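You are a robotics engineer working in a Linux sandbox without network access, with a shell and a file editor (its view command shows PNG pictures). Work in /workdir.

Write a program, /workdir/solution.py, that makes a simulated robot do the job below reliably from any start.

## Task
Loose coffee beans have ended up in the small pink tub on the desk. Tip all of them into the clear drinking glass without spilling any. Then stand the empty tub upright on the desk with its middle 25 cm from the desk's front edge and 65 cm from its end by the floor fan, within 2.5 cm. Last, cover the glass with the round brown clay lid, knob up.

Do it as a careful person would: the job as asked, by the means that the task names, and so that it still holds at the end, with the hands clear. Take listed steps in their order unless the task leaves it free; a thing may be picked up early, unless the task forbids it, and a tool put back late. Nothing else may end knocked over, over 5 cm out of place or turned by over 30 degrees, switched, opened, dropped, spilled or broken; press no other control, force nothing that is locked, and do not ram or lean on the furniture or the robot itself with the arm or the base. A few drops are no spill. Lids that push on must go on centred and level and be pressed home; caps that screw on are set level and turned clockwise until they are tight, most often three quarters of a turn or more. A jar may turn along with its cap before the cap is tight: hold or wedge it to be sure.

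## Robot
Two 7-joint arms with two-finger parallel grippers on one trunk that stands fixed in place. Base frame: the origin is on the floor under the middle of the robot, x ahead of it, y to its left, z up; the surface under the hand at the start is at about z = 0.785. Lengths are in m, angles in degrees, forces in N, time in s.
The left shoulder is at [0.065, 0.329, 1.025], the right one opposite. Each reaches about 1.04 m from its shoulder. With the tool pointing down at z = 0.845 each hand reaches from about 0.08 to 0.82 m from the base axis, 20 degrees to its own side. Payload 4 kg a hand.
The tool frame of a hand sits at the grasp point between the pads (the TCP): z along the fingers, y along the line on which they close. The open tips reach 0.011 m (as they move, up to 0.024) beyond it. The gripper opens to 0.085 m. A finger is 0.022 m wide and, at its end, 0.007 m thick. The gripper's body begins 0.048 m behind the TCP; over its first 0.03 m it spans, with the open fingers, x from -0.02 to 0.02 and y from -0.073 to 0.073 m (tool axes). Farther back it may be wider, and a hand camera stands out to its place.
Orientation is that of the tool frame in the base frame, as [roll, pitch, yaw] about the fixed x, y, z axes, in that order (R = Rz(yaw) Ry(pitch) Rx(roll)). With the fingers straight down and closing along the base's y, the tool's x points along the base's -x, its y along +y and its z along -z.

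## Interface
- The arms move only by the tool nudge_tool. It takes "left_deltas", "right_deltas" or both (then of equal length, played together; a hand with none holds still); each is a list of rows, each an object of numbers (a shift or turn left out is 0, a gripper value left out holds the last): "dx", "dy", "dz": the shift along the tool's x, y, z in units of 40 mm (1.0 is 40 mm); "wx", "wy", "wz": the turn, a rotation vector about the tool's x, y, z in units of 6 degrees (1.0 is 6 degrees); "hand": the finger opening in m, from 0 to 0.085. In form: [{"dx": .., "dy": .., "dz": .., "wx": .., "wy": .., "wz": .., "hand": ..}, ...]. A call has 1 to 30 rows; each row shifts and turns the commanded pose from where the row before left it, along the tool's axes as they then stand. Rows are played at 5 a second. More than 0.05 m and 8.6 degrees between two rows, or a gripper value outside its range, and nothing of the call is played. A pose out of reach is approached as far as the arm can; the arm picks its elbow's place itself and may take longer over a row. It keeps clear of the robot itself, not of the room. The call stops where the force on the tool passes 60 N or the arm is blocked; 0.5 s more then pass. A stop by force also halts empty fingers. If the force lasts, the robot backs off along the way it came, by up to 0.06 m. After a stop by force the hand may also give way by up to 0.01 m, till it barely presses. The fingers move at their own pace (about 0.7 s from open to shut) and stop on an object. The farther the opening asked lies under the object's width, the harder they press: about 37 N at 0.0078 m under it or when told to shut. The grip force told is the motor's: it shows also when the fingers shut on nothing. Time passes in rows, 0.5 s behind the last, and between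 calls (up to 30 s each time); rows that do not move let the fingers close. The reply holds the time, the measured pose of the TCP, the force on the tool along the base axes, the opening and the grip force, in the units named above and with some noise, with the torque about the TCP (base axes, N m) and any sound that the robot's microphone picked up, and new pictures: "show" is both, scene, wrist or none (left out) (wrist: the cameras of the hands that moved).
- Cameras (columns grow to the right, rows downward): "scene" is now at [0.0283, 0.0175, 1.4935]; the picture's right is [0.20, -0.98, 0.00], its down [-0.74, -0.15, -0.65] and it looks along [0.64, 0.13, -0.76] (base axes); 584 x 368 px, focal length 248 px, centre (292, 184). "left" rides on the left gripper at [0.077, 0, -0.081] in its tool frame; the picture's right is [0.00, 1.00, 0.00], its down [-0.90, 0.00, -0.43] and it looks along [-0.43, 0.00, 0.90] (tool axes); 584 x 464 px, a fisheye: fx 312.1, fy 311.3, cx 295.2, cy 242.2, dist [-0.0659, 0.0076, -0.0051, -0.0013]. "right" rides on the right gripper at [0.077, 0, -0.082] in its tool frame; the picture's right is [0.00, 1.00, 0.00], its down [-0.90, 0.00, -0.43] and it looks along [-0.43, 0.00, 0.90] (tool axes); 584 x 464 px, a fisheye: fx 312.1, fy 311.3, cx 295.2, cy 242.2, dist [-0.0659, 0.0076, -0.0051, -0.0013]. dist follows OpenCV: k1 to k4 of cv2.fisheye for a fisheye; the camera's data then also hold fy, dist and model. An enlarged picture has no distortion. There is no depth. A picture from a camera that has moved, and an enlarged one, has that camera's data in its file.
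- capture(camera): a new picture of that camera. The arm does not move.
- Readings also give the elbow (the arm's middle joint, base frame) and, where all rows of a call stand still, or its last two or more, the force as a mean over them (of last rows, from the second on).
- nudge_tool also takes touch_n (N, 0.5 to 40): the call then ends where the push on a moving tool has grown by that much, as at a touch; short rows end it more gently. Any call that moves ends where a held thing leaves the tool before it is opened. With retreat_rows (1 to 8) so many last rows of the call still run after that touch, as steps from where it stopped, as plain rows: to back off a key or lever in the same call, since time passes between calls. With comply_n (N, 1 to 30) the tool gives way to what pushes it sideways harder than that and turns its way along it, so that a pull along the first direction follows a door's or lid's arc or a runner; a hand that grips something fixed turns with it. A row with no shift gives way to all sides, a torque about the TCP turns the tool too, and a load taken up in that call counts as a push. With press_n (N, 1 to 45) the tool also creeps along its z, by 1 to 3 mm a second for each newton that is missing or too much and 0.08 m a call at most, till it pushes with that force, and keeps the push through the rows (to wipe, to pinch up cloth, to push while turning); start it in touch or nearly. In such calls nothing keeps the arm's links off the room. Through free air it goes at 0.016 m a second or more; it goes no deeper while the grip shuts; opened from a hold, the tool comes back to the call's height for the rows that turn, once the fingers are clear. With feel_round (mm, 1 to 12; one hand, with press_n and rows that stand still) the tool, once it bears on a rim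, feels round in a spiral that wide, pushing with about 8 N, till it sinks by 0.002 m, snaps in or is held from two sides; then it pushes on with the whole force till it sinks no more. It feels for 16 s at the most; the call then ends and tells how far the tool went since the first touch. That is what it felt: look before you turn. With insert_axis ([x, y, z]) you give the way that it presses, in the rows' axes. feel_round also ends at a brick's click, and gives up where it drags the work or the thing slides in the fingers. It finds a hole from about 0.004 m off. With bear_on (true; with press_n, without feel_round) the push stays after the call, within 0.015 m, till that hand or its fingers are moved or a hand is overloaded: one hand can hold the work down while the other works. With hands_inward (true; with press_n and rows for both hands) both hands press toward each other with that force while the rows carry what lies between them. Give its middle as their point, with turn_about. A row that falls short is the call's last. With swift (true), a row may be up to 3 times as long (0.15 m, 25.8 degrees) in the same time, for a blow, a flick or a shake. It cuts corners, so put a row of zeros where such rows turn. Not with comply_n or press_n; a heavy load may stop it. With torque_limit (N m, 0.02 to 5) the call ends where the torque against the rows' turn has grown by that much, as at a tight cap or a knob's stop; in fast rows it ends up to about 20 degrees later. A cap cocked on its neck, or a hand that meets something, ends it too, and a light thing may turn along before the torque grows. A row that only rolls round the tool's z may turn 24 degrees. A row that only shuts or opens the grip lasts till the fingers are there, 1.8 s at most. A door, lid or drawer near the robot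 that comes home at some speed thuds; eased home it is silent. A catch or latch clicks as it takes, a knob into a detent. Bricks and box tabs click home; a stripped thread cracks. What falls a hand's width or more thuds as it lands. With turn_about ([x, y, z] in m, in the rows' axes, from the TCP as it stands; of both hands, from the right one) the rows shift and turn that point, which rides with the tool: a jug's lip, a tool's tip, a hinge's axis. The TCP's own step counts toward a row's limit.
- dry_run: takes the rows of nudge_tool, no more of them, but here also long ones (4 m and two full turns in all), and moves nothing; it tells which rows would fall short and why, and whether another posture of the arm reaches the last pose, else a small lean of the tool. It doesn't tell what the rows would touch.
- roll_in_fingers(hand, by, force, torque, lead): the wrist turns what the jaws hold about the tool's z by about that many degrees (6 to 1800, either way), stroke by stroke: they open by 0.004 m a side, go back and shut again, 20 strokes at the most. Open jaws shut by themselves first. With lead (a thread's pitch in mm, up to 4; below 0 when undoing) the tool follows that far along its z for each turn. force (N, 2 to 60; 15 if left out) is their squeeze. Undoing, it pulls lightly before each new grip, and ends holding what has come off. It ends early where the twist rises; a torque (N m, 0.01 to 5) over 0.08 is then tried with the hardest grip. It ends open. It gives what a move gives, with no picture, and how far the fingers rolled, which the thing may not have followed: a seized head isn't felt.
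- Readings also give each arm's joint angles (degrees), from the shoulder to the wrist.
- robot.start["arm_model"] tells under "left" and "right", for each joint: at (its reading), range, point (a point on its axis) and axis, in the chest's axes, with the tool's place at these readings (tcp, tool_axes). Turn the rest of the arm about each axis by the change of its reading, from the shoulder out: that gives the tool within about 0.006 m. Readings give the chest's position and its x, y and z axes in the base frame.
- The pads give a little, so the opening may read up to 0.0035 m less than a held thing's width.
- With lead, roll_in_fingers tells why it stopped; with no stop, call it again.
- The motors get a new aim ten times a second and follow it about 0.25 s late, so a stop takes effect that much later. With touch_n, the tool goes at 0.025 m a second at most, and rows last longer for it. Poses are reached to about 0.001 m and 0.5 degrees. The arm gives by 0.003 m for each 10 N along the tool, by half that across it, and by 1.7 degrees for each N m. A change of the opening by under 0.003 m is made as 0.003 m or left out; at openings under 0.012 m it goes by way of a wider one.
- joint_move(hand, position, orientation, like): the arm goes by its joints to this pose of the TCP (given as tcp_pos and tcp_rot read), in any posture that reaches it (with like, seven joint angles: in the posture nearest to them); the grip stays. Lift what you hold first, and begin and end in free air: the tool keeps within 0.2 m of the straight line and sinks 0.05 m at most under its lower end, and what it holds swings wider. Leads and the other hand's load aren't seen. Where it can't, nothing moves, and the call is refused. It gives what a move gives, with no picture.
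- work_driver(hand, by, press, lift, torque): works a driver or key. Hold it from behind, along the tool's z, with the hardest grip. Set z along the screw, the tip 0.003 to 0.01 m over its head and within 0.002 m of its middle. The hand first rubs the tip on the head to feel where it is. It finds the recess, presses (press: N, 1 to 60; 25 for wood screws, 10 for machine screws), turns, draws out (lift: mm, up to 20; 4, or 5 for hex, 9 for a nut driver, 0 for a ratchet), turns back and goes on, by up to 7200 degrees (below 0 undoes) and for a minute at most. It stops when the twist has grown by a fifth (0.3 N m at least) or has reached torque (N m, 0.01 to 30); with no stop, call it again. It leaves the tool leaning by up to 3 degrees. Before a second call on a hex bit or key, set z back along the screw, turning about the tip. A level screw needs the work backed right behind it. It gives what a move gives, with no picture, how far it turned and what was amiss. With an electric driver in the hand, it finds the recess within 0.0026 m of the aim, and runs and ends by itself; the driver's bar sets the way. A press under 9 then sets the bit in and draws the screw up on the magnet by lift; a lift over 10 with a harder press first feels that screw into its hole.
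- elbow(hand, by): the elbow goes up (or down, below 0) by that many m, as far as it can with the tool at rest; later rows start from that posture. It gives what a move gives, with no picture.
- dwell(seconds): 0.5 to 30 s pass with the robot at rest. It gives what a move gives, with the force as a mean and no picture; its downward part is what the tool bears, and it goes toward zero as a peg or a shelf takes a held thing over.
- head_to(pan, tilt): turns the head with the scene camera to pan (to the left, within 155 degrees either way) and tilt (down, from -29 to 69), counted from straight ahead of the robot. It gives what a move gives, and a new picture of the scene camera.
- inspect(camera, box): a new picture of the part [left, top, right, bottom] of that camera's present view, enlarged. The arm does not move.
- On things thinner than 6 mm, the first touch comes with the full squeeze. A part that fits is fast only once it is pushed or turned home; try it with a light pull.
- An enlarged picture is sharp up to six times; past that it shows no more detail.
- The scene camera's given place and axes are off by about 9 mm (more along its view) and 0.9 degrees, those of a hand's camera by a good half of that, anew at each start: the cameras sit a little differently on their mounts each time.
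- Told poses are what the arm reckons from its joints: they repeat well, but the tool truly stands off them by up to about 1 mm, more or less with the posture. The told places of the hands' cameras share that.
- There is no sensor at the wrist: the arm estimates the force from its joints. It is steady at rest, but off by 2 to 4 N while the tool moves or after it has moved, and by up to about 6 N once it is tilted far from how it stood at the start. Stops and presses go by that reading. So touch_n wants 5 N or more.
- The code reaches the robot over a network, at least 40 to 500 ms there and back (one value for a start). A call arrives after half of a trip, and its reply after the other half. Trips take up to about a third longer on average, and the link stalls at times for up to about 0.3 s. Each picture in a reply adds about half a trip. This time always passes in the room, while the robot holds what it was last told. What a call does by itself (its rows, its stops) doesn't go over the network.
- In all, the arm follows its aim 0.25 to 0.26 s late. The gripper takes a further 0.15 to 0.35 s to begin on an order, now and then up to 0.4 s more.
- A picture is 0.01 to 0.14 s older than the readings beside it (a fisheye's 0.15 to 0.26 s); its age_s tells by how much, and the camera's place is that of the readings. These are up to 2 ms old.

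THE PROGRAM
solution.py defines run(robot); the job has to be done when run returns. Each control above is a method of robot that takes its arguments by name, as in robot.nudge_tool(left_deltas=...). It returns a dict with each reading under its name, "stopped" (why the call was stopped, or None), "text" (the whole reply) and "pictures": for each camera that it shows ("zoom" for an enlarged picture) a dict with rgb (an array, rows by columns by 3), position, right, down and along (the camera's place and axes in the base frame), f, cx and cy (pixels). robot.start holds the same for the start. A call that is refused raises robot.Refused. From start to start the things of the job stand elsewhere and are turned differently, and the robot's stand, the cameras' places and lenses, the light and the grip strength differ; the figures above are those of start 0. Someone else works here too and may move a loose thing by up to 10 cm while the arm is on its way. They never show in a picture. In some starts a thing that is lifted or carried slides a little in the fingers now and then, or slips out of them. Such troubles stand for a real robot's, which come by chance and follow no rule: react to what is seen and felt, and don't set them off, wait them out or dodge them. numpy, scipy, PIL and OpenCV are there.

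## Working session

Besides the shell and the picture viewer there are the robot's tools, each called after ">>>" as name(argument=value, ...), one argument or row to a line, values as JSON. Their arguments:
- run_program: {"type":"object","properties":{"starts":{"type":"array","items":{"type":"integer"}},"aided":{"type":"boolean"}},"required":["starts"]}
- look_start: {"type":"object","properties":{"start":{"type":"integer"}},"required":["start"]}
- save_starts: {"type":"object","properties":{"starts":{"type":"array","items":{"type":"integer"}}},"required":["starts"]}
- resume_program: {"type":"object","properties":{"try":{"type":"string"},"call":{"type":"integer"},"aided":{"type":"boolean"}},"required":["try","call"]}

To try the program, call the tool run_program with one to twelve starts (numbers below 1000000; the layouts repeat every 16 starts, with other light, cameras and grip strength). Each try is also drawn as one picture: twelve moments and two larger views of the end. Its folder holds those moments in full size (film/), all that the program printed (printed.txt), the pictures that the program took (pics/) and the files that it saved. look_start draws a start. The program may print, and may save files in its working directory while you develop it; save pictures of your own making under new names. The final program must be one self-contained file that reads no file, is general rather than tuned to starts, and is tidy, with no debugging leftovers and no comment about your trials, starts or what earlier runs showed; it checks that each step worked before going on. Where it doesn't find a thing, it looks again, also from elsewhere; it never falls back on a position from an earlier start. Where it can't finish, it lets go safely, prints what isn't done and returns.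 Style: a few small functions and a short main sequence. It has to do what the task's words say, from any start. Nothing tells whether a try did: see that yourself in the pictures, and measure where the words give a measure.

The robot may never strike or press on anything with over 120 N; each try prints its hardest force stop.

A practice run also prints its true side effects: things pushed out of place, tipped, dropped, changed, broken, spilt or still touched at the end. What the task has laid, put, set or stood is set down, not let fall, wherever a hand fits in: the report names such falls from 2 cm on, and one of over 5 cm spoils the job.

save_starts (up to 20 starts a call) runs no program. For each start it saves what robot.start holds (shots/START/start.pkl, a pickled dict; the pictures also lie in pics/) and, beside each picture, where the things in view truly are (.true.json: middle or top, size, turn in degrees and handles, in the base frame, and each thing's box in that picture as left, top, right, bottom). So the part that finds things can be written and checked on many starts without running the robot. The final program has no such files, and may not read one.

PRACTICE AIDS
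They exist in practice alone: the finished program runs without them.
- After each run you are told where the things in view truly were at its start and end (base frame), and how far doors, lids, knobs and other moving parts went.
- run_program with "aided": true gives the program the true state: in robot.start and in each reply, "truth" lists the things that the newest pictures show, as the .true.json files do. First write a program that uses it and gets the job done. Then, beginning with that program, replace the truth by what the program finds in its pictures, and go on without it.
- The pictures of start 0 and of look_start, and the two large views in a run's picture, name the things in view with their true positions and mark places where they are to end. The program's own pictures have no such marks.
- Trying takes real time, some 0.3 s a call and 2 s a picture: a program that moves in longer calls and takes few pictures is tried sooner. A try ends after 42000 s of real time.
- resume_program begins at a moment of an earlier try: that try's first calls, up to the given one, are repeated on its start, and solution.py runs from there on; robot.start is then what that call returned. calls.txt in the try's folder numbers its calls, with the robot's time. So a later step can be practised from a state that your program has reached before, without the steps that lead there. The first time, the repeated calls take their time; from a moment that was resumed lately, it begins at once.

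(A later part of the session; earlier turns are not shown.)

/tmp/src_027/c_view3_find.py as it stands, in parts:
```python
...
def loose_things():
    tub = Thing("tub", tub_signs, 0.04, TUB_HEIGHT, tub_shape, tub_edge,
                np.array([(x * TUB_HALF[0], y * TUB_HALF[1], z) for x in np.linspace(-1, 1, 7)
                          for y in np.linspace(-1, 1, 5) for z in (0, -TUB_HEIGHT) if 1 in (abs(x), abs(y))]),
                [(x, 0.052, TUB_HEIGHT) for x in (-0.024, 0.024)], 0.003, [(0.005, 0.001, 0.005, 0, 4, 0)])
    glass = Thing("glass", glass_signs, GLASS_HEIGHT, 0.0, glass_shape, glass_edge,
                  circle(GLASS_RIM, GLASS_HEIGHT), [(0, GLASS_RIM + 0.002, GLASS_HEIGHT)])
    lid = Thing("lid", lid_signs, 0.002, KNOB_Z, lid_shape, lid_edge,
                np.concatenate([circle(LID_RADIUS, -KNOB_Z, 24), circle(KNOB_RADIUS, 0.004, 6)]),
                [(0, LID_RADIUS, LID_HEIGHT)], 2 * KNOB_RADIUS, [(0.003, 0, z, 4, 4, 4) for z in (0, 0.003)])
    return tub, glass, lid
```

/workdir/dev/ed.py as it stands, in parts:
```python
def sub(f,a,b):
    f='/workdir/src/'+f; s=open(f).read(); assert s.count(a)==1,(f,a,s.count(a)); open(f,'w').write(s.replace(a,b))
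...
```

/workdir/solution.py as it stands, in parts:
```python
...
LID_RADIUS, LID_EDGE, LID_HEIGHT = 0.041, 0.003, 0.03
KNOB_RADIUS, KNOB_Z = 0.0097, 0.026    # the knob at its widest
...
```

```bash
cd /workdir && cat solution.py | sed -n 780,1120p
```

```text
        hands = [Hand(robot, name) for name in ("left", "right")]
        pictures = robot.start["pictures"]
        self.desk = rough_desk([View(pictures["scene"])] + [
            View(pictures[hand.name], hand.pose, hand.opening).corrected(slack=0.006) for hand in hands])
        spot = place(self.desk, [*SPOT, 0])
        self.hand, self.idle = sorted(hands, key=lambda hand: np.linalg.norm(hand.arm.shoulder - spot))
        self.tub, self.glass, self.lid = self.things = loose_things()
        self.load, self.held = None, None        # the thing in the hand, and its pose in the tool's frame
        self.mount, self.wood = np.eye(4), (0, 0)
        self.lamp = []
        self.random = np.random.default_rng(0)

    def obstacles(self, but=()):
        """The trunk, the lamp, the standing things, and the desk's cluttered back but for a bay round the deepest."""
        known = [thing for thing in self.things if thing.pose is not None]
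        x, y = max([(0.33, SPOT[1])] + [tuple((inverse(self.desk) @ thing.pose)[:2, 3]) for thing in known])
        behind = post(self.desk @ shift(x + 0.1 + 50, y), 50, CLUTTER)
        beside = [post(self.desk @ shift(0.53, y + side * aside), 0.1, CLUTTER)
                  for side in (1, -1) for aside in (0.21, 0.33, 0.45)]
        return ([TRUNK, behind] + beside + self.lamp
                + [part for thing in known if thing not in (self.load, *but) for part in thing.obstacles()])

    def go(self, tasks, prices=0.0, but=()):
        """Choose a task and go to its first pose. The way keeps off all things, the task may touch some."""
        hand, load = self.hand, self.load and place(self.held, self.load.body)
        shunned = [post(self.desk, 5, FLAT / 2)] + [part for thing in but for part in thing.obstacles()]
        number, way = plan(hand.arm, hand.joints, hand.pose, tasks, self.obstacles(but), load, shunned,
                           prices, self.random)
        try:
            hand.move(way)
        finally:
            hand.trail = []
        return number

    def look(self, sought=None):
        """Take a picture and follow the things in it. Tells whether it shows the sought one."""
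        self.view = self.hand.look().corrected(self.mount, self.wood)
        view, seen = copy.deepcopy(self.view), False
        if self.load:
            self.follow_load()
            view.colour[view.cover(place(self.hand.pose @ self.held, self.load.body * 1.05))] = np.nan
        for thing in self.things:
            pose, score = (None, 0.0) if thing is self.load else thing.find(view, self.desk)
            if thing is sought and score or score > 0.35 and (thing.missing or apart(pose, thing.pose)[0] > 0.025):
                thing.pose, thing.missing, seen = pose, False, seen or thing is sought
        return seen

    def holds(self):
        return self.hand.opening > self.load.width / 2

    def follow_load(self):
        """See how the load lies in the fingers now: as before, or else slid and turned as the pads allow."""
        thing, pads = self.load, shift(z=0.01)
        trials = [(0, 0, thing.play[0], 0.004)] + [
            (slide, sag, thing.play[-1], 0.01) for sag in (0, 10, -10, 22, -22, 35, -35) for slide in (0, 0.012)]
        best, pivot = 0.0, inverse(self.held) @ pads
        for slide, sag, spread, reach in trials:
            guess = self.hand.pose @ pads @ shift(z=slide) @ turn(y=sag) @ inverse(pivot)
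            pose, fits, _ = fit([self.view], guess, thing.shape, thing.edge, spread, reach, pivot)
            if fits > best:
                best, held = fits, inverse(self.hand.pose) @ pose
            if fits > 0.85:
                break
        if best < 0.6 or not self.holds():
            raise Setback(f"the {thing.name} is not in the fingers as it should be")
        self.held = held

    def locate(self, thing):
        """Look for a missing thing from ever new places: round where it was, then all over the desk."""
        stance = shift(*-self.hand.pose[:3, 3]) @ self.hand.pose if self.load else aim(0, 30)
        stance = turn(z=-np.degrees(np.arctan2(stance[1, 2], stance[0, 2]))) @ stance
        for _ in range(6):
            if not thing.missing:
                return
            near = self.desk @ shift(*self.random.uniform([0, 0.25], [0.4, 1])) if thing.pose is None else thing.pose
            tasks = [[shift(*near[:2, 3], DESK_Z) @ turn(z=heading)
                      @ shift(*self.random.uniform([-0.22, -0.1, 0.18], [-0.05, 0.1, 0.3])) @ stance]
                     for heading in self.random.uniform(-180, 180, 40)]
            self.go(tasks, self.random.uniform(0, 4, len(tasks)))
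            self.look(thing)
        if thing.missing:
            thing.pose = None
            raise Setback(f"the {thing.name} is not to be seen")


# ---------------------------------------------------------------- taking and setting down

def confirm(job, thing, leeway):
    """Look that a thing stands where the plan has it."""
    planned = thing.pose
    thing.missing = not job.look(thing)
    far, turned = apart(planned, thing.pose)
    if thing.missing or far > leeway or turned > 8:
        raise Setback(f"the {thing.name} is not where it was expected")


def sequel_cost(job, thing, grip, posture, ways):
    """What the best few of these ways would cost after lifting a thing with this grip, in this posture."""
    lifted, load = shift(z=LIFT) @ thing.pose @ grip, place(inverse(grip), thing.body)
    obstacles = job.obstacles((thing, job.glass) if thing is job.lid else (thing,))
    costs = np.sort(rate(job.hand.arm, posture, [[lifted]] * len(ways), ways, obstacles, load, blind=True)[0])
    return np.minimum(costs[:3], min(costs[0] + 15, DEAR)).mean()


def choose_grip(job, thing, grips, sequel, prices):
    """Go to stand off the handiest grip. Sequel tells, for a way of holding, the ways to do what comes next."""
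    hand, but = job.hand, (thing, job.glass) if thing.floor() else (thing,)
    tasks = [[pose @ shift(z=-STAND_OFF), pose, shift(z=LIFT) @ pose] for pose in thing.pose @ np.array(grips)]
    straight = [[hand.pose]] * len(tasks)
    costs, postures = rate(hand.arm, hand.joints, straight, tasks, job.obstacles(but), None, blind=True)
    later, ways_rated = np.full(len(grips), DEAR), 0
    for i in np.argsort(costs)[:np.isfinite(costs).sum()]:
        if ways_rated < 1200:
            ways = sequel(inverse(grips[i]))
            later[i] = sequel_cost(job, thing, grips[i], postures[i], ways)
            ways_rated += len(ways)
    return grips[job.go(tasks, prices + later, but)]


def take(job, thing, grips, sequel, prices=0.0):
    """Pick a thing up, looking all the way that it is still there."""
    hand, grip = job.hand, choose_grip(job, thing, grips, sequel, prices)
    confirm(job, thing, 0.015)
    hand.move([thing.pose @ grip @ shift(z=-0.04)], length=0.01)
    confirm(job, thing, 0.008)
    hand.move([thing.pose @ grip], length=0.004, touch_n=10)
    confirm(job, thing, 0.005)
    hand.grip(0.0)
    if not thing.width / 2 < hand.opening < thing.width + 0.004:
        hand.grip(OPEN)
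        raise Setback(f"the fingers missed the {thing.name}")
    job.load, job.held, hand.trail = thing, inverse(grip), []
    hand.move([shift(z=LIFT) @ hand.pose], length=0.008)
    hand.trail = []
    job.look()


def bring(job, sites, prices, but=()):
    """Carry the load toward the cheapest of these sites. Gives the pose in which it is to stand there."""
    poses, tasks = landings(job.load, job.held, sites)
    return poses[job.go(tasks, np.repeat(prices, len(HEADINGS)), but)]


def set_down(job, pose, base=None):
    """Lower the load to its place till it touches, look that all is as planned, let go and draw back."""
    hand, thing, under = job.hand, job.load, base and base.pose
    job.look()
    goal = pose @ inverse(job.held)
    if not (hand.feel([shift(z=0.012) @ goal], length=0.003, touch_n=7)
            or hand.feel([shift(z=-0.012) @ goal], length=0.001, touch_n=5)):
        raise Setback(f"the {thing.name} found nothing to stand on")
    job.look(base)
    far, turned = apart(hand.pose @ job.held, pose)
    if far > 0.009 or turned > 10 or base and apart(base.pose, under)[0] > 0.009:
        raise Setback(f"the {thing.name} did not come down on its place")
    hand.grip(OPEN)
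    job.load, thing.pose, hand.trail = None, pose, [hand.pose @ shift(z=-STAND_OFF)]
    hand.retrace()
    confirm(job, thing, 0.008)


def put_aside(job):
    """Stand the load on the desk: near the tub's spot, or else where it came from."""
    if job.load:
        sites = [job.desk @ shift(*SPOT) @ shift(x, y) for x in (-0.03, -0.14) for y in (-0.13, 0, 0.13)]
        set_down(job, bring(job, [*sites, shift(*job.load.pose[:2, 3], DESK_Z)], [0] * len(sites) + [50]))


def recover(job):
    """Back out of a step that went wrong, minding that the load may have slipped out."""
    hand, thing = job.hand, job.load
    if thing and not job.holds():
        left = hand.pose @ job.held
        floor = GLASS_HEIGHT * (thing is job.lid and left[2, 3] > DESK_Z + GLASS_HEIGHT)
        thing.pose = shift(*left[:2, 3], DESK_Z + floor + thing.pose_z) @ turn(z=yaw_of(left))
        thing.missing, job.load, hand.trail = True, None, [hand.pose @ shift(z=-0.04)]
    hand.retrace()
    if not job.load:
        hand.grip(OPEN)


# ---------------------------------------------------------------- the steps of the job

def look_over(hand, desk):
    """Views from over the desk's front. The third one looks ahead, at the lamp."""
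    side = np.sign(hand.arm.shoulder[1])
    right, left = (desk @ shift(0.09, y, 0.31) @ aim(0, 30) for y in (0.44, 0.8))
    ahead = desk @ shift(0.08, 0.65 - 0.1 * side, 0.43) @ aim(14 * side, 70)
    front = desk @ shift(0.06, 0.62, 0.31) @ aim(0, 5)
    views = []
    for pose in (right @ turn(z=-30), right @ turn(z=30), ahead, left @ turn(z=30), left @ turn(z=-30), front):
        hand.swing_to(pose)
        views.append(hand.look())
    return views


def survey(job):
    """Park the idle hand, calibrate the other's camera, and find the desk's edges, the lamp and the things."""
    job.idle.swing_to(shift(0.25, 0.55 * np.sign(job.idle.arm.shoulder[1]), 1.2) @ aim(180, 0), job.idle.joints)
    job.hand.grip(OPEN)
    desk = job.desk @ shift(*job.random.uniform(-0.015, 0.015, 3))
    raw = look_over(job.hand, desk)
    job.mount = calibrate(raw, job.desk)
    bare = ground(job.desk, np.arange(0.02, 0.3, 0.01), np.arange(0.1, 0.9, 0.01))
    job.wood = np.nanmedian([view.corrected(job.mount).at(bare)[:2] for view in raw], (0, 2, 3))
    views = [view.corrected(job.mount, job.wood) for view in raw]
    job.desk, fits, _ = fit(views, rough_desk(views), desk_shape, wood_edge, [0.05, 0.05, 0, 0, 0, 3], 0.02)
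    if fits < 0.45 or apart(job.desk @ shift(*SPOT), desk @ shift(*SPOT))[0] > 0.065:
        raise Setback("the desk's edges are not where they seemed to be")
    job.lamp = find_lamp(views[2], job.desk)
    for thing in job.things:
        thing.pose = max((thing.find(view, job.desk) for view in views), key=lambda found: found[1])[0]
        thing.missing = thing.pose is None
    for thing in job.things:
        job.locate(thing)


def beans_left(job):
    """Whether the last picture shows a dark bean in the held tub."""
    opening = job.view.cover(place(job.hand.pose @ job.held, tub_ring(0.0, 0.01)[0] * 0.95))
    light = np.where(opening, job.view.colour[..., 2], np.nan)
    dark = (light < np.nanpercentile(light, 75) - 1.1).astype(np.uint8)
    return cv2.erode(dark, np.ones((5, 5), np.uint8)).any()


def tip(job, style, first, last, pace):
    """Tip the held tub from one tilt to another, by pace degrees a row."""
    job.hand.move(pour_poses(job.glass.pose, job.held, *style, np.linspace(first, last, 5)), length=0.015, angle=pace)


def pour(job, style):
    """Tip the tub stage by stage, with a look at glass and tub after each, and shake out what stays."""
    for first, last, pace in ((0, 45, 4.0), (45, 70, 2.0)):
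        tip(job, style, first, last, pace)
        confirm(job, job.glass, 0.012)
    for first, last in ((70, 85), (85, 100), (100, 115), (115, LAST_TILT)):
        under = job.glass.pose
        tip(job, style, first, last, 1.5)
        job.look()
        if job.glass.pose is not under:
            raise Setback("the glass has been moved")
    if beans_left(job):
        for first, last in ((LAST_TILT, 115), (115, LAST_TILT)) * 3:
            tip(job, style, first, last, 8.0)
        job.look()
        if beans_left(job):
            raise Setback("there are still beans in the tub")


def tip_beans(job):
    """Take the tub, empty it into the glass and turn it upright again."""
    tub, glass = job.tub, job.glass
    job.locate(glass)
    if not job.load:
        job.locate(tub)
        take(job, tub, tub_grips(), lambda held: pours(glass.pose, held)[1])
    styles, tasks = pours(glass.pose, job.held)
    style = styles[job.go(tasks)]
    confirm(job, glass, 0.015)
    pour(job, style)
    job.hand.retrace()


def stand_tub(job):
    """Stand the tub on its spot, unless it is seen standing there."""
    tub, spot = job.tub, job.desk @ shift(*SPOT)
    if not job.load:
        tub.missing = True
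        job.locate(tub)
        if apart(tub.pose, spot @ shift(z=TUB_HEIGHT))[0] < 0.015:
            return
        take(job, tub, tub_grips(), lambda held: landings(tub, held, [spot])[1])
    sites = [spot] + [spot @ shift(x, y) for x, y, _ in circle(0.01, 0, 4)]
    set_down(job, bring(job, sites, [0, 30, 30, 30, 30]))


def cover_glass(job):
    """Lay the lid on the glass, unless it is seen lying there."""
    glass, lid = job.glass, job.lid
    job.locate(glass)
    if not job.load:
        job.locate(lid)
        mouth = glass.pose @ shift(z=GLASS_HEIGHT)
        if apart(lid.pose, mouth @ shift(z=KNOB_Z))[0] < 0.008:
            return
        grips = [(heading, tilt) for heading in HEADINGS for tilt in (12, 22, 32)]
        take(job, lid, [knob_grip(*grip) for grip in grips], lambda held: landings(lid, held, [mouth])[1],
             np.array([tilt / 5 for _, tilt in grips]))
    planned = glass.pose
    pose = bring(job, [planned @ shift(z=GLASS_HEIGHT)], [0], but=[glass])
    confirm(job, glass, 0.015)
    pose = glass.pose @ inverse(planned) @ pose
    job.hand.move([shift(z=0.025) @ pose @ inverse(job.held)])
    set_down(job, pose, base=glass)


def attempt(job, step):
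    """Do a step, anew after each setback and with a new grip after several. Tells whether it got done."""
    for failures in range(10):
        try:
            if failures:
                recover(job)
            if failures in (4, 7):
                put_aside(job)
            step(job)
            return True
        except (Setback, job.hand.robot.Refused) as setback:
            print(f"Setback: {setback}.")
    return False


def let_go(job):
    """Free the hand: put the load aside, or else lower it till it stands. Beyond the desk it stays in the hand."""
    hand = job.hand
    attempt(job, recover)
    if attempt(job, put_aside) or not job.load:
        return
    over_desk = (inverse(job.desk) @ hand.pose @ job.held)[:2, 3].min() > 0.02
    if over_desk and hand.feel([shift(z=DESK_Z - hand.pose[2, 3]) @ hand.pose], length=0.004, touch_n=5):
        hand.grip(OPEN)
        hand.feel([hand.pose @ shift(z=-STAND_OFF)])
    else:
        print(f"The {job.load.name} is still in the hand: there is no safe place for it.")


def run(robot):
    job = Job(robot)
    to_do = [(survey, "find the things"), (tip_beans, "tip the beans into the glass"),
             (stand_tub, "stand the tub on its spot"), (cover_glass, "cover the glass"),
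             (stand_tub, "see that the tub still stands on its spot")]
    while to_do and attempt(job, to_do[0][0]):
        to_do.pop(0)
    if to_do:
        let_go(job)
    print("Not done: " + "; ".join(words for _, words in to_do) + "." if to_do else "Done.")
```

```bash
cd /workdir && python3 dev/verify.py /tmp/t028.txt pics/verify_028.png; cat dev/verify.py; cat /tmp/t028.txt; cat dev/build.sh; ls runs | tail -5
```

```text
028_start142 tub off spot mm [2. 2.] 2.5 lid off glass mm 2.2
028_start143 tub off spot mm [1. 1.] 1.8 lid off glass mm 1.0
028_start144 tub off spot mm [0. 2.] 2.1 lid off glass mm 0.0
028_start145 tub off spot mm [1. 1.] 1.9 lid off glass mm 2.2
028_start161 tub off spot mm [1. 1.] 0.9 lid off glass mm 1.0
028_start146 tub off spot mm [0. 4.] 4.0 lid off glass mm 1.0
028_start147 tub off spot mm [ 2. -1.] 1.8 lid off glass mm 1.4
028_start148 tub off spot mm [1. 0.] 1.5 lid off glass mm 0.0
028_start149 tub off spot mm [-0.  4.] 4.1 lid off glass mm 1.0
028_start150 tub off spot mm [-1.  5.] 5.0 lid off glass mm 1.4
028_start151 tub off spot mm [2. 6.] 6.5 lid off glass mm 1.0
028_start152 tub off spot mm [0. 4.] 4.0 lid off glass mm 1.0
import sys, glob, json, re, numpy as np, cv2
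from PIL import Image, ImageDraw
# usage: verify.py table out.png ; table rows: run-dir tubx tuby glassx glassy lidx lidy deskx desky deskyaw
def cam(p):
    j=json.load(open(p.replace('.png','.json'))); return j
def virt(p,target,half,size=200):
    j=cam(p); pos=np.array(j['position']); R=np.c_[j['right'],j['down'],j['along']]
    z=np.array(target)-pos; d=np.linalg.norm(z); z/=d
    x=np.cross(z,[0,0,1.]); x/=np.linalg.norm(x); y=np.cross(z,x)
    u=np.linspace(-half,half,size)/d
    rays=(z+u[None,:,None]*x+u[:,None,None]*y)@R
    off=np.hypot(rays[...,0],rays[...,1]); a=np.arctan2(off,rays[...,2]); r=a*np.polyval([*j['dist'][::-1],1],a**2)
    px=(rays[...,:2]*(r/off)[...,None]*[j['f'],j.get('fy',j['f'])]+[j['cx']-.5,j['cy']-.5]).astype(np.float32)
    im=cv2.remap(np.array(Image.open(p).convert('RGB')),px,None,cv2.INTER_CUBIC)
    return np.clip(im*(200/max(np.percentile(im,98),1)),0,255).astype(np.uint8),d,np.degrees(a[size//2,size//2]),z
rows=[l.split() for l in open(sys.argv[1]) if l.strip()]
tiles=[]
for d,*v in rows:
    tx,ty,gx,gy,lx,ly,dx,dy,yaw=map(float,v); c,s=np.cos(np.radians(yaw)),np.sin(np.radians(yaw))
    e=np.array([tx-dx,ty-dy])@np.array([[c,-s],[s,c]])-[-0.1025,0.015]
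    print(d,'tub off spot mm',(e*1000).round(0),round(np.linalg.norm(e)*1000,1),'lid off glass mm',np.round(1000*np.hypot(lx-gx,ly-gy),1))
    pics=sorted(p for p in glob.glob(f'runs/{d}/pics/*.png') if 'scene' not in p)
    n=len(pics); late=pics[n*5//10:]
    def best(cands,t,half,score):
        o=[virt(p,t,half) for p in cands]
        return max((q for q in o if q[2]<52),key=score)[0]
    def pinkarea(q):
        im=q[0].astype(float)+3; dark=(im.max(2)<75)[25:175,25:175].mean()
        return (np.log(im[...,2]/im[...,1])>0.02).mean()*(im.max(2)>75).mean()-2*dark+.6*-q[3][2]-q[1]*.5
    tub=best(late[3:],[tx,ty,.81],.085,pinkarea)
    def clear(q):
        im=q[0].astype(float); m=(im.max(2)<80); m[85:175,70:130]=False
        return -m.mean()*4-q[1]*.7-3*max(0,-q[3][2]-.86)
    gl=best(late[3:],[gx,gy,.85],.095,clear)
    t=Image.fromarray(np.hstack([tub,gl])); ImageDraw.Draw(t).text((3,3),d,fill=(255,255,0)); tiles.append(np.array(t))
while len(tiles)%3: tiles.append(np.zeros_like(tiles[0]))
Image.fromarray(np.vstack([np.hstack(tiles[i:i+3]) for i in range(0,len(tiles),3)])).save(sys.argv[2])
028_start142 .751 .142 .73 .326 .729 .324 .852 .125 0
028_start143 .701 .191 .5 .319 .499 .319 .802 .175 0
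028_start144 .7 .192 .681 .377 .681 .377 .802 .175 0
028_start145 .56 -.431 .519 -.291 .517 -.292 .62 -.514 -45
028_start161 .56 -.431 .519 -.291 .518 -.291 .621 -.514 -45
028_start146 .7 .144 .659 .35 .659 .351 .802 .125 0
028_start147 .751 .139 .672 .311 .671 .31 .852 .125 0
028_start148 .701 .14 .57 .148 .57 .148 .802 .125 0
028_start149 .429 .561 .193 .661 .192 .661 .515 .62 45
028_start150 .699 .145 .517 .31 .518 .311 .802 .125 0
028_start151 .702 .146 .508 .157 .508 .156 .802 .125 0
028_start152 .7 .144 .505 .352 .504 .352 .802 .125 0
#!/bin/bash
# usage: build.sh [dev main file ...]  -> solution.py with the spy; "final" -> clean file
cd /workdir
if [ "$1" = final ]; then cat src/*.py > solution.py
else cat src/*.py "$@" dev/spy.py > solution.py; fi
python3 -m py_compile solution.py && wc -l solution.py
028_start149
028_start150
028_start151
028_start152
028_start161
```

View /workdir/pics/verify_028.png

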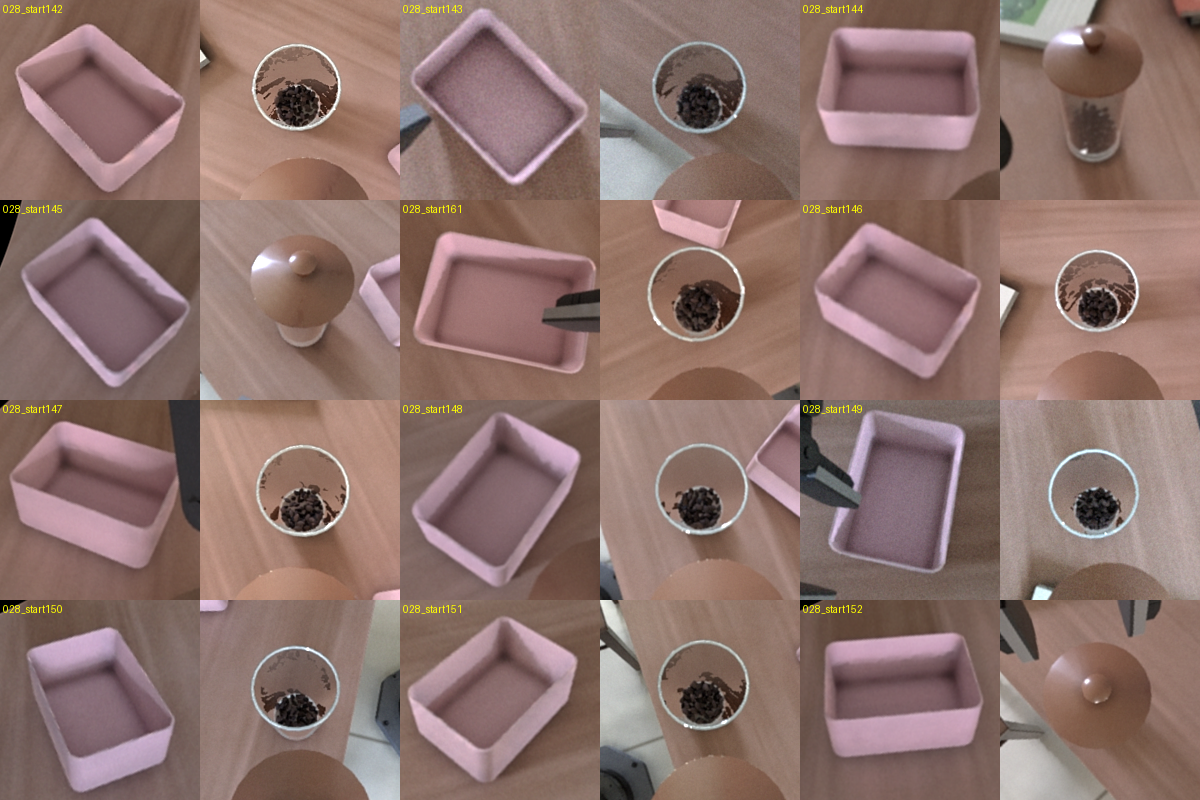

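```bash
cd /workdir && cp -r src /tmp/src_028 && cp solution.py /tmp/solution_v2.py && python3 - <<'E'
import sys; sys.path.insert(0,'dev')
from ed import *
sub('c_view3_find.py', """[(0, LID_RADIUS, LID_HEIGHT)], 2 * KNOB_RADIUS, [(0.003, 0, z, 4, 4, 4) for z in (0, 0.003)])""",
"""[(0, LID_RADIUS, LID_HEIGHT)], 2 * KNOB_RADIUS,
                [(0.0005, 0.0003, 0.0003, 1, 1, 0), (0.002, 0.0005, 0.002, 2, 3, 0)])""")
E
dev/build.sh final && diff /tmp/solution_v2.py solution.py; awk 'length>120' solution.py | wc -l; grep -n -i "spy\|debug\|open(\|pickle\|truth" solution.py; cat dev/lid5.py | head -60; python3 -m pyflakes solution.py 2>&1 | head
```

```text
1115 solution.py
580c580,581
<                 [(0, LID_RADIUS, LID_HEIGHT)], 2 * KNOB_RADIUS, [(0.003, 0, z, 4, 4, 4) for z in (0, 0.003)])
---
>                 [(0, LID_RADIUS, LID_HEIGHT)], 2 * KNOB_RADIUS,
>                 [(0.0005, 0.0003, 0.0003, 1, 1, 0), (0.002, 0.0005, 0.002, 2, 3, 0)])
0
exec(open('/workdir/dev/load4.py').read().split("only(sys.argv[1])")[0])
only('lid'); U=pickle.load(open('/tmp/lida.pkl','rb'))+pickle.load(open('/tmp/lidb.pkl','rb'))
def unaided(f,label):
    tl,er,spin=[],[],[]
    for d,held,L,end in U:
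        o=[]
        for dct in L:
            v=View.__new__(View); v.__dict__.update(dct); v.colour=v.colour.astype(np.float32)
            h,best=f(v,T['lid'],held); spin.append(abs(yaw_of(inverse(held)@h))); held=h; P=v.tool@held; o.append(np.degrees(np.arccos(min(P[2,2],1))))
            if best<.6: print('lost',d)
        e=(place(P,[0,0,-KNOB_Z])-[*end,DESK_Z+GLASS_HEIGHT])*1000; er.append([np.hypot(*e[:2]),abs(e[2])]); tl+=o
        if d[-3:] in('145','147'): print('    ',d,np.round(o),e.round())
    print('  unaided tilt',np.percentile(tl,[50,90,100]).round(1),'side mm',np.nanpercentile(np.array(er)[:,0],[50,90,100]).round(1),'z mm',np.percentile(np.array(er)[:,1],[50,90,100]).round(1),'spin',round(max(spin),1))
def with_play(play):
    def f(v,thing,held):
        thing.play=play; return real(v,thing,held)
    return f
C={'old':OLD,
 'a':with_play([(.001,.001,.0005,.4,.6,0),(.005,.003,.003,2,4,0)]),
 'b':with_play([(.001,.0003,.0005,1,1,0),(.003,.001,.003,2,4,0)]),
 'c':with_play([(.0005,.0003,.0003,1,1,0),(.002,.0005,.002,2,3,0)]),
 'd':with_play([(.001,.0005,.0005,.6,.6,0),(.002,.001,.002,1.5,2,0)]),
 'e':with_play([(.0003,.0002,.0003,.5,.5,0),(.001,.0005,.001,1,1,0)])}
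for k in sys.argv[1:]:
    ev(C[k],k,99); unaided(C[k],k); evu(C[k],'  upset',lidupset)
python3.13: No module named pyflakes
```

>>> run_program(
  starts=[162,163,164,165,166,167,168,169,170,171,172,177],
  aided=false,
)

```text
start 162: the program ran to its end; ended at 263 s after 94 calls; force stops 0; side effects: none; picture: runs/029_start162/film.png
truly, at the start (base frame, m): clip tub middle [0.957, 0.196, 0.812], turned 0.0 degrees; drinking glass middle [0.659, 0.35, 0.845], turned -116.0 degrees; near desk middle [0.802, 0.125, 0.392], turned 0.0 degrees; teapot lid middle [0.524, -0.15, 0.8], turned -29.0 degrees
truly, at the end (base frame, m): clip tub middle [0.699, 0.138, 0.812], turned 30.0 degrees; drinking glass middle [0.659, 0.35, 0.845], turned -116.0 degrees; near desk middle [0.802, 0.125, 0.392], turned 0.0 degrees; teapot lid middle [0.658, 0.353, 0.92], turned 45.0 degrees; study lamp shade middle [0.84, 0.198, 1.136], turned to -70.0 degrees (shut -70.0, open 10.0)
truly, parts that move: study lamp shade turns from -70 (shut) to 10 (open) degrees: -70 at the start, -70 to -70 on the way, -70 at the end; clock winding key turns from 0 (shut) to 360 (open) degrees: -0 at the start, -0 to -0 on the way, -0 at the end; study lamp switch slides from 0 (shut) to 14 (open) mm: 0 at the start, 0 to 0 on the way, 0 at the end
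Setback: the hand did not arrive (stopped in row 8 (left hand): the held thing left the tool; the commanded pose is now the measured one).
Setback: the glass is not where it was expected.
Setback: the lid did not come down on its place.
Done.

start 163: the program ran to its end; ended at 216 s after 89 calls; force stops 0; side effects: none; picture: runs/029_start163/film.png
truly, at the start (base frame, m): clip tub middle [0.869, 0.342, 0.812], turned 0.0 degrees; drinking glass middle [0.672, 0.311, 0.845], turned 172.0 degrees; near desk middle [0.852, 0.125, 0.392], turned 0.0 degrees; teapot lid middle [0.589, -0.225, 0.8], turned -8.0 degrees
truly, at the end (base frame, m): clip tub middle [0.751, 0.143, 0.812], turned 60.0 degrees; drinking glass middle [0.672, 0.311, 0.845], turned 172.0 degrees; near desk middle [0.852, 0.125, 0.392], turned 0.0 degrees; teapot lid middle [0.671, 0.312, 0.92], turned 71.0 degrees; study lamp shade middle [0.89, 0.198, 1.136], turned to -70.0 degrees (shut -70.0, open 10.0); ballpoint pen middle [0.835, -0.14, 0.79], turned 65.0 degrees
truly, parts that move: study lamp shade turns from -70 (shut) to 10 (open) degrees: -70 at the start, -70 to -70 on the way, -70 at the end; study lamp switch slides from 0 (shut) to 14 (open) mm: 0 at the start, 0 to 0 on the way, 0 at the end; clock winding key turns from 0 (shut) to 360 (open) degrees: -0 at the start, -0 to -0 on the way, -0 at the end
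Setback: the hand did not arrive (stopped in row 4 (left hand): the held thing left the tool; the commanded pose is now the measured one).
Setback: the lid is not where it was expected.
Done.

start 164: the program ran to its end; ended at 189 s after 68 calls; force stops 0; side effects: none; picture: runs/029_start164/film.png
truly, at the start (base frame, m): clip tub middle [0.934, 0.329, 0.812], turned 0.0 degrees; drinking glass middle [0.57, 0.148, 0.845], turned 55.0 degrees; near desk middle [0.802, 0.125, 0.392], turned 0.0 degrees; teapot lid middle [0.657, 0.003, 0.8], turned -16.0 degrees
truly, at the end (base frame, m): clip tub middle [0.7, 0.143, 0.812], turned -45.0 degrees; drinking glass middle [0.57, 0.148, 0.845], turned 55.0 degrees; near desk middle [0.802, 0.125, 0.392], turned 0.0 degrees; teapot lid middle [0.569, 0.148, 0.92], turned -16.0 degrees; study lamp shade middle [0.84, 0.198, 1.136], turned to -70.0 degrees (shut -70.0, open 10.0); school atlas middle [0.615, 0.6, 0.792], turned 62.0 degrees; school book middle [0.925, 0.58, 0.812], turned -6.0 degrees; school book middle [0.933, 0.59, 0.801], turned -1.0 degrees; school book middle [0.925, 0.6, 0.79], turned 4.0 degrees; wooden toy house middle [1.098, 0.36, 0.976], turned 0.0 degrees; desk organiser middle [1.1, 0.54, 0.86], turned -90.0 degrees
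truly, parts that move: study lamp shade turns from -70 (shut) to 10 (open) degrees: -70 at the start, -70 to -70 on the way, -70 at the end; study lamp switch slides from 0 (shut) to 14 (open) mm: 0 at the start, 0 to 0 on the way, 0 at the end; clock winding key turns from 0 (shut) to 360 (open) degrees: -0 at the start, -0 to -0 on the way, -0 at the end
Done.

start 165: the program ran to its end; ended at 217 s after 68 calls; force stops 0; side effects: none; picture: runs/029_start165/film.png
truly, at the start (base frame, m): clip tub middle [0.388, 0.824, 0.812], turned 45.0 degrees; drinking glass middle [0.193, 0.661, 0.845], turned -163.0 degrees; near desk middle [0.515, 0.62, 0.392], turned 45.0 degrees; teapot lid middle [0.446, 0.293, 0.8], turned 118.0 degrees; study lamp shade middle [0.489, 0.698, 1.136], turned to -70.0 degrees (shut -70.0, open 10.0)
truly, at the end (base frame, m): clip tub middle [0.43, 0.562, 0.812], turned 30.0 degrees; drinking glass middle [0.193, 0.661, 0.845], turned -163.0 degrees; near desk middle [0.515, 0.62, 0.392], turned 45.0 degrees; teapot lid middle [0.194, 0.661, 0.92], turned -137.0 degrees; study lamp shade middle [0.489, 0.698, 1.136], turned to -70.0 degrees (shut -70.0, open 10.0); ballpoint pen middle [0.69, 0.421, 0.79], turned 110.0 degrees
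truly, parts that move: study lamp shade turns from -70 (shut) to 10 (open) degrees: -70 at the start, -70 to -70 on the way, -70 at the end; study lamp switch slides from 0 (shut) to 14 (open) mm: 0 at the start, 0 to 0 on the way, 0 at the end; clock winding key turns from 0 (shut) to 360 (open) degrees: -0 at the start, -0 to -0 on the way, -0 at the end
Done.

start 166: the program ran to its end; ended at 187 s after 68 calls; force stops 0; side effects: none; picture: runs/029_start166/film.png
truly, at the start (base frame, m): clip tub middle [0.817, 0.099, 0.812], turned 0.0 degrees; drinking glass middle [0.517, 0.31, 0.845], turned -33.0 degrees; near desk middle [0.802, 0.125, 0.392], turned 0.0 degrees; teapot lid middle [0.534, -0.011, 0.8], turned -107.0 degrees; study lamp shade middle [0.84, 0.198, 1.136], turned to -70.0 degrees (shut -70.0, open 10.0)
truly, at the end (base frame, m): clip tub middle [0.702, 0.142, 0.812], turned -45.0 degrees; drinking glass middle [0.517, 0.31, 0.845], turned -33.0 degrees; near desk middle [0.802, 0.125, 0.392], turned 0.0 degrees; teapot lid middle [0.517, 0.311, 0.92], turned -62.0 degrees; study lamp shade middle [0.84, 0.198, 1.136], turned to -70.0 degrees (shut -70.0, open 10.0); ballpoint pen middle [0.785, -0.14, 0.79], turned 65.0 degrees; alarm clock middle [0.98, -0.02, 0.869], turned -50.0 degrees
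truly, parts that move: study lamp shade turns from -70 (shut) to 10 (open) degrees: -70 at the start, -70 to -70 on the way, -70 at the end; clock winding key turns from 0 (shut) to 360 (open) degrees: -0 at the start, -0 to -0 on the way, -0 at the end; study lamp switch slides from 0 (shut) to 14 (open) mm: 0 at the start, 0 to 0 on the way, 0 at the end
Done.

start 167: the program ran to its end; ended at 221 s after 76 calls; force stops 0; side effects: none; picture: runs/029_start167/film.png
truly, at the start (base frame, m): clip tub middle [0.922, 0.14, 0.812], turned 0.0 degrees; drinking glass middle [0.508, 0.157, 0.845], turned 60.0 degrees; near desk middle [0.802, 0.125, 0.392], turned 0.0 degrees; teapot lid middle [0.498, 0.036, 0.8], turned -178.0 degrees
truly, at the end (base frame, m): clip tub middle [0.701, 0.144, 0.812], turned -60.0 degrees; drinking glass middle [0.508, 0.157, 0.845], turned 61.0 degrees; near desk middle [0.802, 0.125, 0.392], turned 0.0 degrees; teapot lid middle [0.508, 0.157, 0.92], turned -163.0 degrees; study lamp shade middle [0.84, 0.198, 1.136], turned to -70.0 degrees (shut -70.0, open 10.0); ballpoint pen middle [0.785, -0.14, 0.79], turned 65.0 degrees; alarm clock middle [0.98, -0.02, 0.869], turned -50.0 degrees; clock winding key middle [1.014, 0.008, 0.853], turned to -0.0 degrees (shut 0.0, open 360.0)
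truly, parts that move: study lamp shade turns from -70 (shut) to 10 (open) degrees: -70 at the start, -70 to -70 on the way, -70 at the end; clock winding key turns from 0 (shut) to 360 (open) degrees: -0 at the start, -0 to -0 on the way, -0 at the end
Setback: the glass is not where it was expected.
Done.

start 168: the program ran to its end; ended at 212 s after 68 calls; force stops 0; side effects: none; picture: runs/029_start168/film.png
truly, at the start (base frame, m): clip tub middle [0.798, 0.257, 0.812], turned 0.0 degrees; drinking glass middle [0.505, 0.352, 0.845], turned -57.0 degrees; near desk middle [0.802, 0.125, 0.392], turned 0.0 degrees; teapot lid middle [0.673, -0.008, 0.8], turned 180.0 degrees; study lamp shade middle [0.84, 0.198, 1.136], turned to -70.0 degrees (shut -70.0, open 10.0)
truly, at the end (base frame, m): clip tub middle [0.704, 0.145, 0.812], turned 15.0 degrees; drinking glass middle [0.505, 0.352, 0.845], turned -57.0 degrees; near desk middle [0.802, 0.125, 0.392], turned 0.0 degrees; teapot lid middle [0.504, 0.353, 0.92], turned 148.0 degrees; study lamp shade middle [0.84, 0.198, 1.136], turned to -70.0 degrees (shut -70.0, open 10.0); school atlas middle [0.615, 0.6, 0.792], turned 62.0 degrees; school book middle [0.925, 0.58, 0.812], turned -6.0 degrees; school book middle [0.933, 0.59, 0.801], turned -1.0 degrees; school book middle [0.925, 0.6, 0.79], turned 4.0 degrees; wooden toy house middle [1.098, 0.36, 0.976], turned 0.0 degrees; desk organiser middle [1.1, 0.54, 0.86], turned -90.0 degrees
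truly, parts that move: study lamp shade turns from -70 (shut) to 10 (open) degrees: -70 at the start, -70 to -70 on the way, -70 at the end; study lamp switch slides from 0 (shut) to 14 (open) mm: 0 at the start, 0 to 0 on the way, 0 at the end; clock winding key turns from 0 (shut) to 360 (open) degrees: -0 at the start, -0 to -0 on the way, -0 at the end
Done.

start 169: the program ran to its end; ended at 200 s after 68 calls; force stops 0; side effects: none; picture: runs/029_start169/film.png
truly, at the start (base frame, m): clip tub middle [0.837, 0.234, 0.812], turned 0.0 degrees; drinking glass middle [0.51, 0.409, 0.845], turned -97.0 degrees; near desk middle [0.802, 0.175, 0.392], turned 0.0 degrees; teapot lid middle [0.652, 0.002, 0.8], turned 77.0 degrees
truly, at the end (base frame, m): clip tub middle [0.699, 0.195, 0.812], turned -75.0 degrees; drinking glass middle [0.51, 0.409, 0.845], turned -97.0 degrees; near desk middle [0.802, 0.175, 0.392], turned 0.0 degrees; teapot lid middle [0.51, 0.409, 0.92], turned 91.0 degrees; study lamp shade middle [0.84, 0.248, 1.136], turned to -70.0 degrees (shut -70.0, open 10.0); ballpoint pen middle [0.785, -0.09, 0.79], turned 65.0 degrees
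truly, parts that move: study lamp shade turns from -70 (shut) to 10 (open) degrees: -70 at the start, -70 to -70 on the way, -70 at the end; clock winding key turns from 0 (shut) to 360 (open) degrees: -0 at the start, -0 to -0 on the way, -0 at the end
Done.

start 170: the program ran to its end; ended at 193 s after 69 calls; force stops 0; side effects: none; picture: runs/029_start170/film.png
truly, at the start (base frame, m): clip tub middle [0.909, 0.239, 0.812], turned 0.0 degrees; drinking glass middle [0.599, 0.408, 0.845], turned -77.0 degrees; near desk middle [0.802, 0.175, 0.392], turned 0.0 degrees; teapot lid middle [0.494, -0.146, 0.8], turned -167.0 degrees
truly, at the end (base frame, m): clip tub middle [0.702, 0.196, 0.812], turned -90.0 degrees; drinking glass middle [0.599, 0.408, 0.845], turned -77.0 degrees; near desk middle [0.802, 0.175, 0.392], turned 0.0 degrees; teapot lid middle [0.599, 0.408, 0.92], turned -92.0 degrees; study lamp shade middle [0.84, 0.248, 1.136], turned to -70.0 degrees (shut -70.0, open 10.0); ballpoint pen middle [0.785, -0.09, 0.79], turned 65.0 degrees; alarm clock middle [0.98, 0.03, 0.869], turned -50.0 degrees
truly, parts that move: study lamp shade turns from -70 (shut) to 10 (open) degrees: -70 at the start, -70 to -70 on the way, -70 at the end; clock winding key turns from 0 (shut) to 360 (open) degrees: -0 at the start, -0 to -0 on the way, -0 at the end; study lamp switch slides from 0 (shut) to 14 (open) mm: 0 at the start, 0 to 0 on the way, 0 at the end
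Done.

start 171: the program ran to its end; ended at 201 s after 68 calls; force stops 0; side effects: none; picture: runs/029_start171/film.png
truly, at the start (base frame, m): clip tub middle [0.893, 0.372, 0.812], turned 0.0 degrees; drinking glass middle [0.588, 0.348, 0.845], turned 29.0 degrees; near desk middle [0.802, 0.125, 0.392], turned 0.0 degrees; teapot lid middle [0.509, -0.151, 0.8], turned -112.0 degrees
truly, at the end (base frame, m): clip tub middle [0.701, 0.14, 0.812], turned -45.0 degrees; drinking glass middle [0.588, 0.348, 0.845], turned 29.0 degrees; near desk middle [0.802, 0.125, 0.392], turned 0.0 degrees; teapot lid middle [0.589, 0.348, 0.92], turned -37.0 degrees; study lamp shade middle [0.84, 0.198, 1.136], turned to -70.0 degrees (shut -70.0, open 10.0); ballpoint pen middle [0.785, -0.14, 0.79], turned 65.0 degrees; alarm clock middle [0.98, -0.02, 0.869], turned -50.0 degrees
truly, parts that move: study lamp shade turns from -70 (shut) to 10 (open) degrees: -70 at the start, -70 to -70 on the way, -70 at the end; study lamp switch slides from 0 (shut) to 14 (open) mm: 0 at the start, 0 to 0 on the way, 0 at the end; clock winding key turns from 0 (shut) to 360 (open) degrees: -0 at the start, -0 to -0 on the way, -0 at the end
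Done.

start 172: the program ran to its end; ended at 208 s after 74 calls; force stops 0; side effects: none; picture: runs/029_start172/film.png
truly, at the start (base frame, m): clip tub middle [0.927, 0.235, 0.812], turned 0.0 degrees; drinking glass middle [0.705, 0.409, 0.845], turned 8.0 degrees; near desk middle [0.852, 0.175, 0.392], turned 0.0 degrees; teapot lid middle [0.565, 0.22, 0.8], turned 22.0 degrees
truly, at the end (base frame, m): clip tub middle [0.751, 0.192, 0.812], turned 30.0 degrees; drinking glass middle [0.705, 0.409, 0.845], turned 8.0 degrees; near desk middle [0.852, 0.175, 0.392], turned 0.0 degrees; teapot lid middle [0.705, 0.409, 0.92], turned 6.0 degrees; study lamp shade middle [0.89, 0.248, 1.136], turned to -70.0 degrees (shut -70.0, open 10.0); ballpoint pen middle [0.835, -0.09, 0.79], turned 65.0 degrees; alarm clock middle [1.03, 0.03, 0.869], turned -50.0 degrees; clock winding key middle [1.064, 0.058, 0.853], turned to -0.0 degrees (shut 0.0, open 360.0)
truly, parts that move: study lamp shade turns from -70 (shut) to 10 (open) degrees: -70 at the start, -70 to -70 on the way, -70 at the end; clock winding key turns from 0 (shut) to 360 (open) degrees: -0 at the start, -0 to -0 on the way, -0 at the end
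Setback: the lid is not where it was expected.
Done.

start 177: the program ran to its end; ended at 191 s after 68 calls; force stops 0; side effects: none; picture: runs/029_start177/film.png
truly, at the start (base frame, m): clip tub middle [0.605, -0.501, 0.812], turned -45.0 degrees; drinking glass middle [0.519, -0.291, 0.845], turned -177.0 degrees; near desk middle [0.621, -0.514, 0.392], turned -45.0 degrees; teapot lid middle [0.281, -0.549, 0.8], turned -2.0 degrees; study lamp shade middle [0.698, -0.489, 1.136], turned to -70.0 degrees (shut -70.0, open 10.0)
truly, at the end (base frame, m): clip tub middle [0.563, -0.429, 0.812], turned -60.0 degrees; drinking glass middle [0.519, -0.291, 0.845], turned -177.0 degrees; near desk middle [0.621, -0.514, 0.392], turned -45.0 degrees; teapot lid middle [0.519, -0.29, 0.92], turned 73.0 degrees; school atlas middle [0.824, -0.046, 0.792], turned 17.0 degrees; study lamp shade middle [0.698, -0.489, 1.136], turned to -70.0 degrees (shut -70.0, open 10.0)
truly, parts that move: study lamp shade turns from -70 (shut) to 10 (open) degrees: -70 at the start, -70 to -70 on the way, -70 at the end; clock winding key turns from 0 (shut) to 360 (open) degrees: -0 at the start, -0 to -0 on the way, -0 at the end; study lamp switch slides from 0 (shut) to 14 (open) mm: 0 at the start, 0 to 0 on the way, 0 at the end
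Done.
```

```bash
cd /workdir && cat > /tmp/t029.txt <<'E'
029_start162 .699 .138 .659 .35 .658 .353 .802 .125 0
029_start163 .751 .143 .672 .311 .671 .312 .852 .125 0
029_start164 .7 .143 .57 .148 .569 .148 .802 .125 0
029_start165 .43 .562 .193 .661 .194 .661 .515 .62 45
029_start166 .702 .142 .517 .31 .517 .311 .802 .125 0
029_start167 .701 .144 .508 .157 .508 .157 .802 .125 0
029_start168 .704 .145 .505 .352 .504 .353 .802 .125 0
029_start169 .699 .195 .51 .409 .51 .409 .802 .175 0
029_start170 .702 .196 .599 .408 .599 .408 .802 .175 0
029_start171 .701 .14 .588 .348 .589 .348 .802 .125 0
029_start172 .751 .192 .705 .409 .705 .409 .852 .175 0
029_start177 .563 -.429 .519 -.291 .519 -.29 .621 -.514 -45
E
python3 dev/verify.py /tmp/t029.txt pics/verify_029.png; ls runs/029_start162 runs/029_start162/pics | head -80; cut -c1-200 runs/029_start162/calls.txt | sed -n 1,100p
```

```text
029_start162 tub off spot mm [-1. -2.] 2.1 lid off glass mm 3.2
029_start163 tub off spot mm [2. 3.] 3.4 lid off glass mm 1.4
029_start164 tub off spot mm [0. 3.] 3.0 lid off glass mm 1.0
029_start165 tub off spot mm [1. 4.] 4.3 lid off glass mm 1.0
029_start166 tub off spot mm [2. 2.] 3.2 lid off glass mm 1.0
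029_start167 tub off spot mm [1. 4.] 4.3 lid off glass mm 0.0
029_start168 tub off spot mm [4. 5.] 6.7 lid off glass mm 1.4
029_start169 tub off spot mm [-1.  5.] 5.0 lid off glass mm 0.0
029_start170 tub off spot mm [2. 6.] 6.5 lid off glass mm 0.0
029_start171 tub off spot mm [1. 0.] 1.5 lid off glass mm 1.0
029_start172 tub off spot mm [2. 2.] 2.5 lid off glass mm 0.0
029_start177 tub off spot mm [1. 4.] 4.3 lid off glass mm 1.0
runs/029_start162:
calls.txt
film
film.png
pics
printed.txt
solution.py

runs/029_start162/pics:
000_left.json
000_left.png
000_right.json
000_right.png
000_scene.json
000_scene.png
006_left.json
006_left.png
009_left.json
009_left.png
012_left.json
012_left.png
015_left.json
015_left.png
018_left.json
018_left.png
020_left.json
020_left.png
024_left.json
024_left.png
026_left.json
026_left.png
029_left.json
029_left.png
033_left.json
033_left.png
040_left.json
040_left.png
043_left.json
043_left.png
045_left.json
045_left.png
048_left.json
048_left.png
051_left.json
051_left.png
054_left.json
054_left.png
057_left.json
057_left.png
059_left.json
059_left.png
062_left.json
062_left.png
064_left.json
064_left.png
067_left.json
067_left.png
069_left.json
069_left.png
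072_left.json
072_left.png
074_left.json
074_left.png
079_left.json
079_left.png
083_left.json
083_left.png
086_left.json
086_left.png
090_left.json
090_left.png
092_left.json
092_left.png
094_left.json
094_left.png
098_left.json
098_left.png
100_left.json
100_left.png
102_left.json
1 12.6 s joint_move
2 14.5 s nudge_tool
3 28.7 s joint_move
4 29.8 s nudge_tool
5 34.1 s joint_move
6 35.2 s nudge_tool
7 40.5 s joint_move
8 41.6 s nudge_tool
9 49.2 s joint_move
10 50.4 s nudge_tool
11 54.7 s joint_move
12 55.8 s nudge_tool
13 59.1 s joint_move
14 60.2 s nudge_tool
15 72.2 s nudge_tool
16 73.3 s nudge_tool
17 75.5 s nudge_tool
18 76.7 s nudge_tool
19 79.9 s nudge_tool
20 81.0 s nudge_tool
21 83.4 s nudge_tool
22 85.1 s nudge_tool
23 86.3 s nudge_tool
24 90.1 s nudge_tool
25 91.6 s nudge_tool
26 93.7 s nudge_tool
27 98.1 s nudge_tool
28 99.3 s nudge_tool
29 105.2 s nudge_tool
30 106.3 s nudge_tool
31 108.1 s nudge_tool
32 109.2 s nudge_tool
33 112.7 s nudge_tool
34 113.8 s nudge_tool
35 116.2 s nudge_tool
36 117.9 s nudge_tool
37 119.0 s nudge_tool
38 123.5 s nudge_tool
39 124.5 s nudge_tool
40 128.1 s nudge_tool
41 129.2 s nudge_tool
42 133.4 s nudge_tool
43 134.5 s nudge_tool
44 138.3 s nudge_tool
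45 139.4 s nudge_tool
46 144.0 s nudge_tool
47 145.2 s nudge_tool
48 149.0 s nudge_tool
49 150.1 s nudge_tool
50 153.9 s nudge_tool
51 155.0 s nudge_tool
52 158.8 s nudge_tool
53 160.0 s nudge_tool
54 164.6 s nudge_tool
55 165.8 s nudge_tool
56 173.1 s nudge_tool
57 176.4 s nudge_tool
58 179.3 s nudge_tool
59 180.4 s nudge_tool
60 182.9 s nudge_tool
61 187.1 s nudge_tool
62 188.2 s nudge_tool
63 190.3 s nudge_tool
64 192.2 s nudge_tool
65 193.3 s nudge_tool
66 204.5 s nudge_tool
67 205.6 s nudge_tool
68 207.6 s nudge_tool
69 208.7 s nudge_tool
70 211.8 s nudge_tool
71 212.9 s nudge_tool
72 215.1 s nudge_tool
73 216.8 s nudge_tool
74 217.9 s nudge_tool
75 223.4 s nudge_tool
76 224.6 s nudge_tool
77 226.6 s nudge_tool
78 227.7 s nudge_tool
79 229.9 s nudge_tool
80 233.7 s nudge_tool
81 235.0 s nudge_tool
82 238.0 s nudge_tool
83 240.6 s nudge_tool
84 241.8 s nudge_tool
85 243.7 s nudge_tool
86 244.8 s nudge_tool
87 247.1 s nudge_tool
88 250.1 s nudge_tool
89 251.2 s nudge_tool
90 253.5 s nudge_tool
91 255.4 s nudge_tool
92 256.5 s nudge_tool
93 261.1 s nudge_tool
94 262.2 s nudge_tool
```

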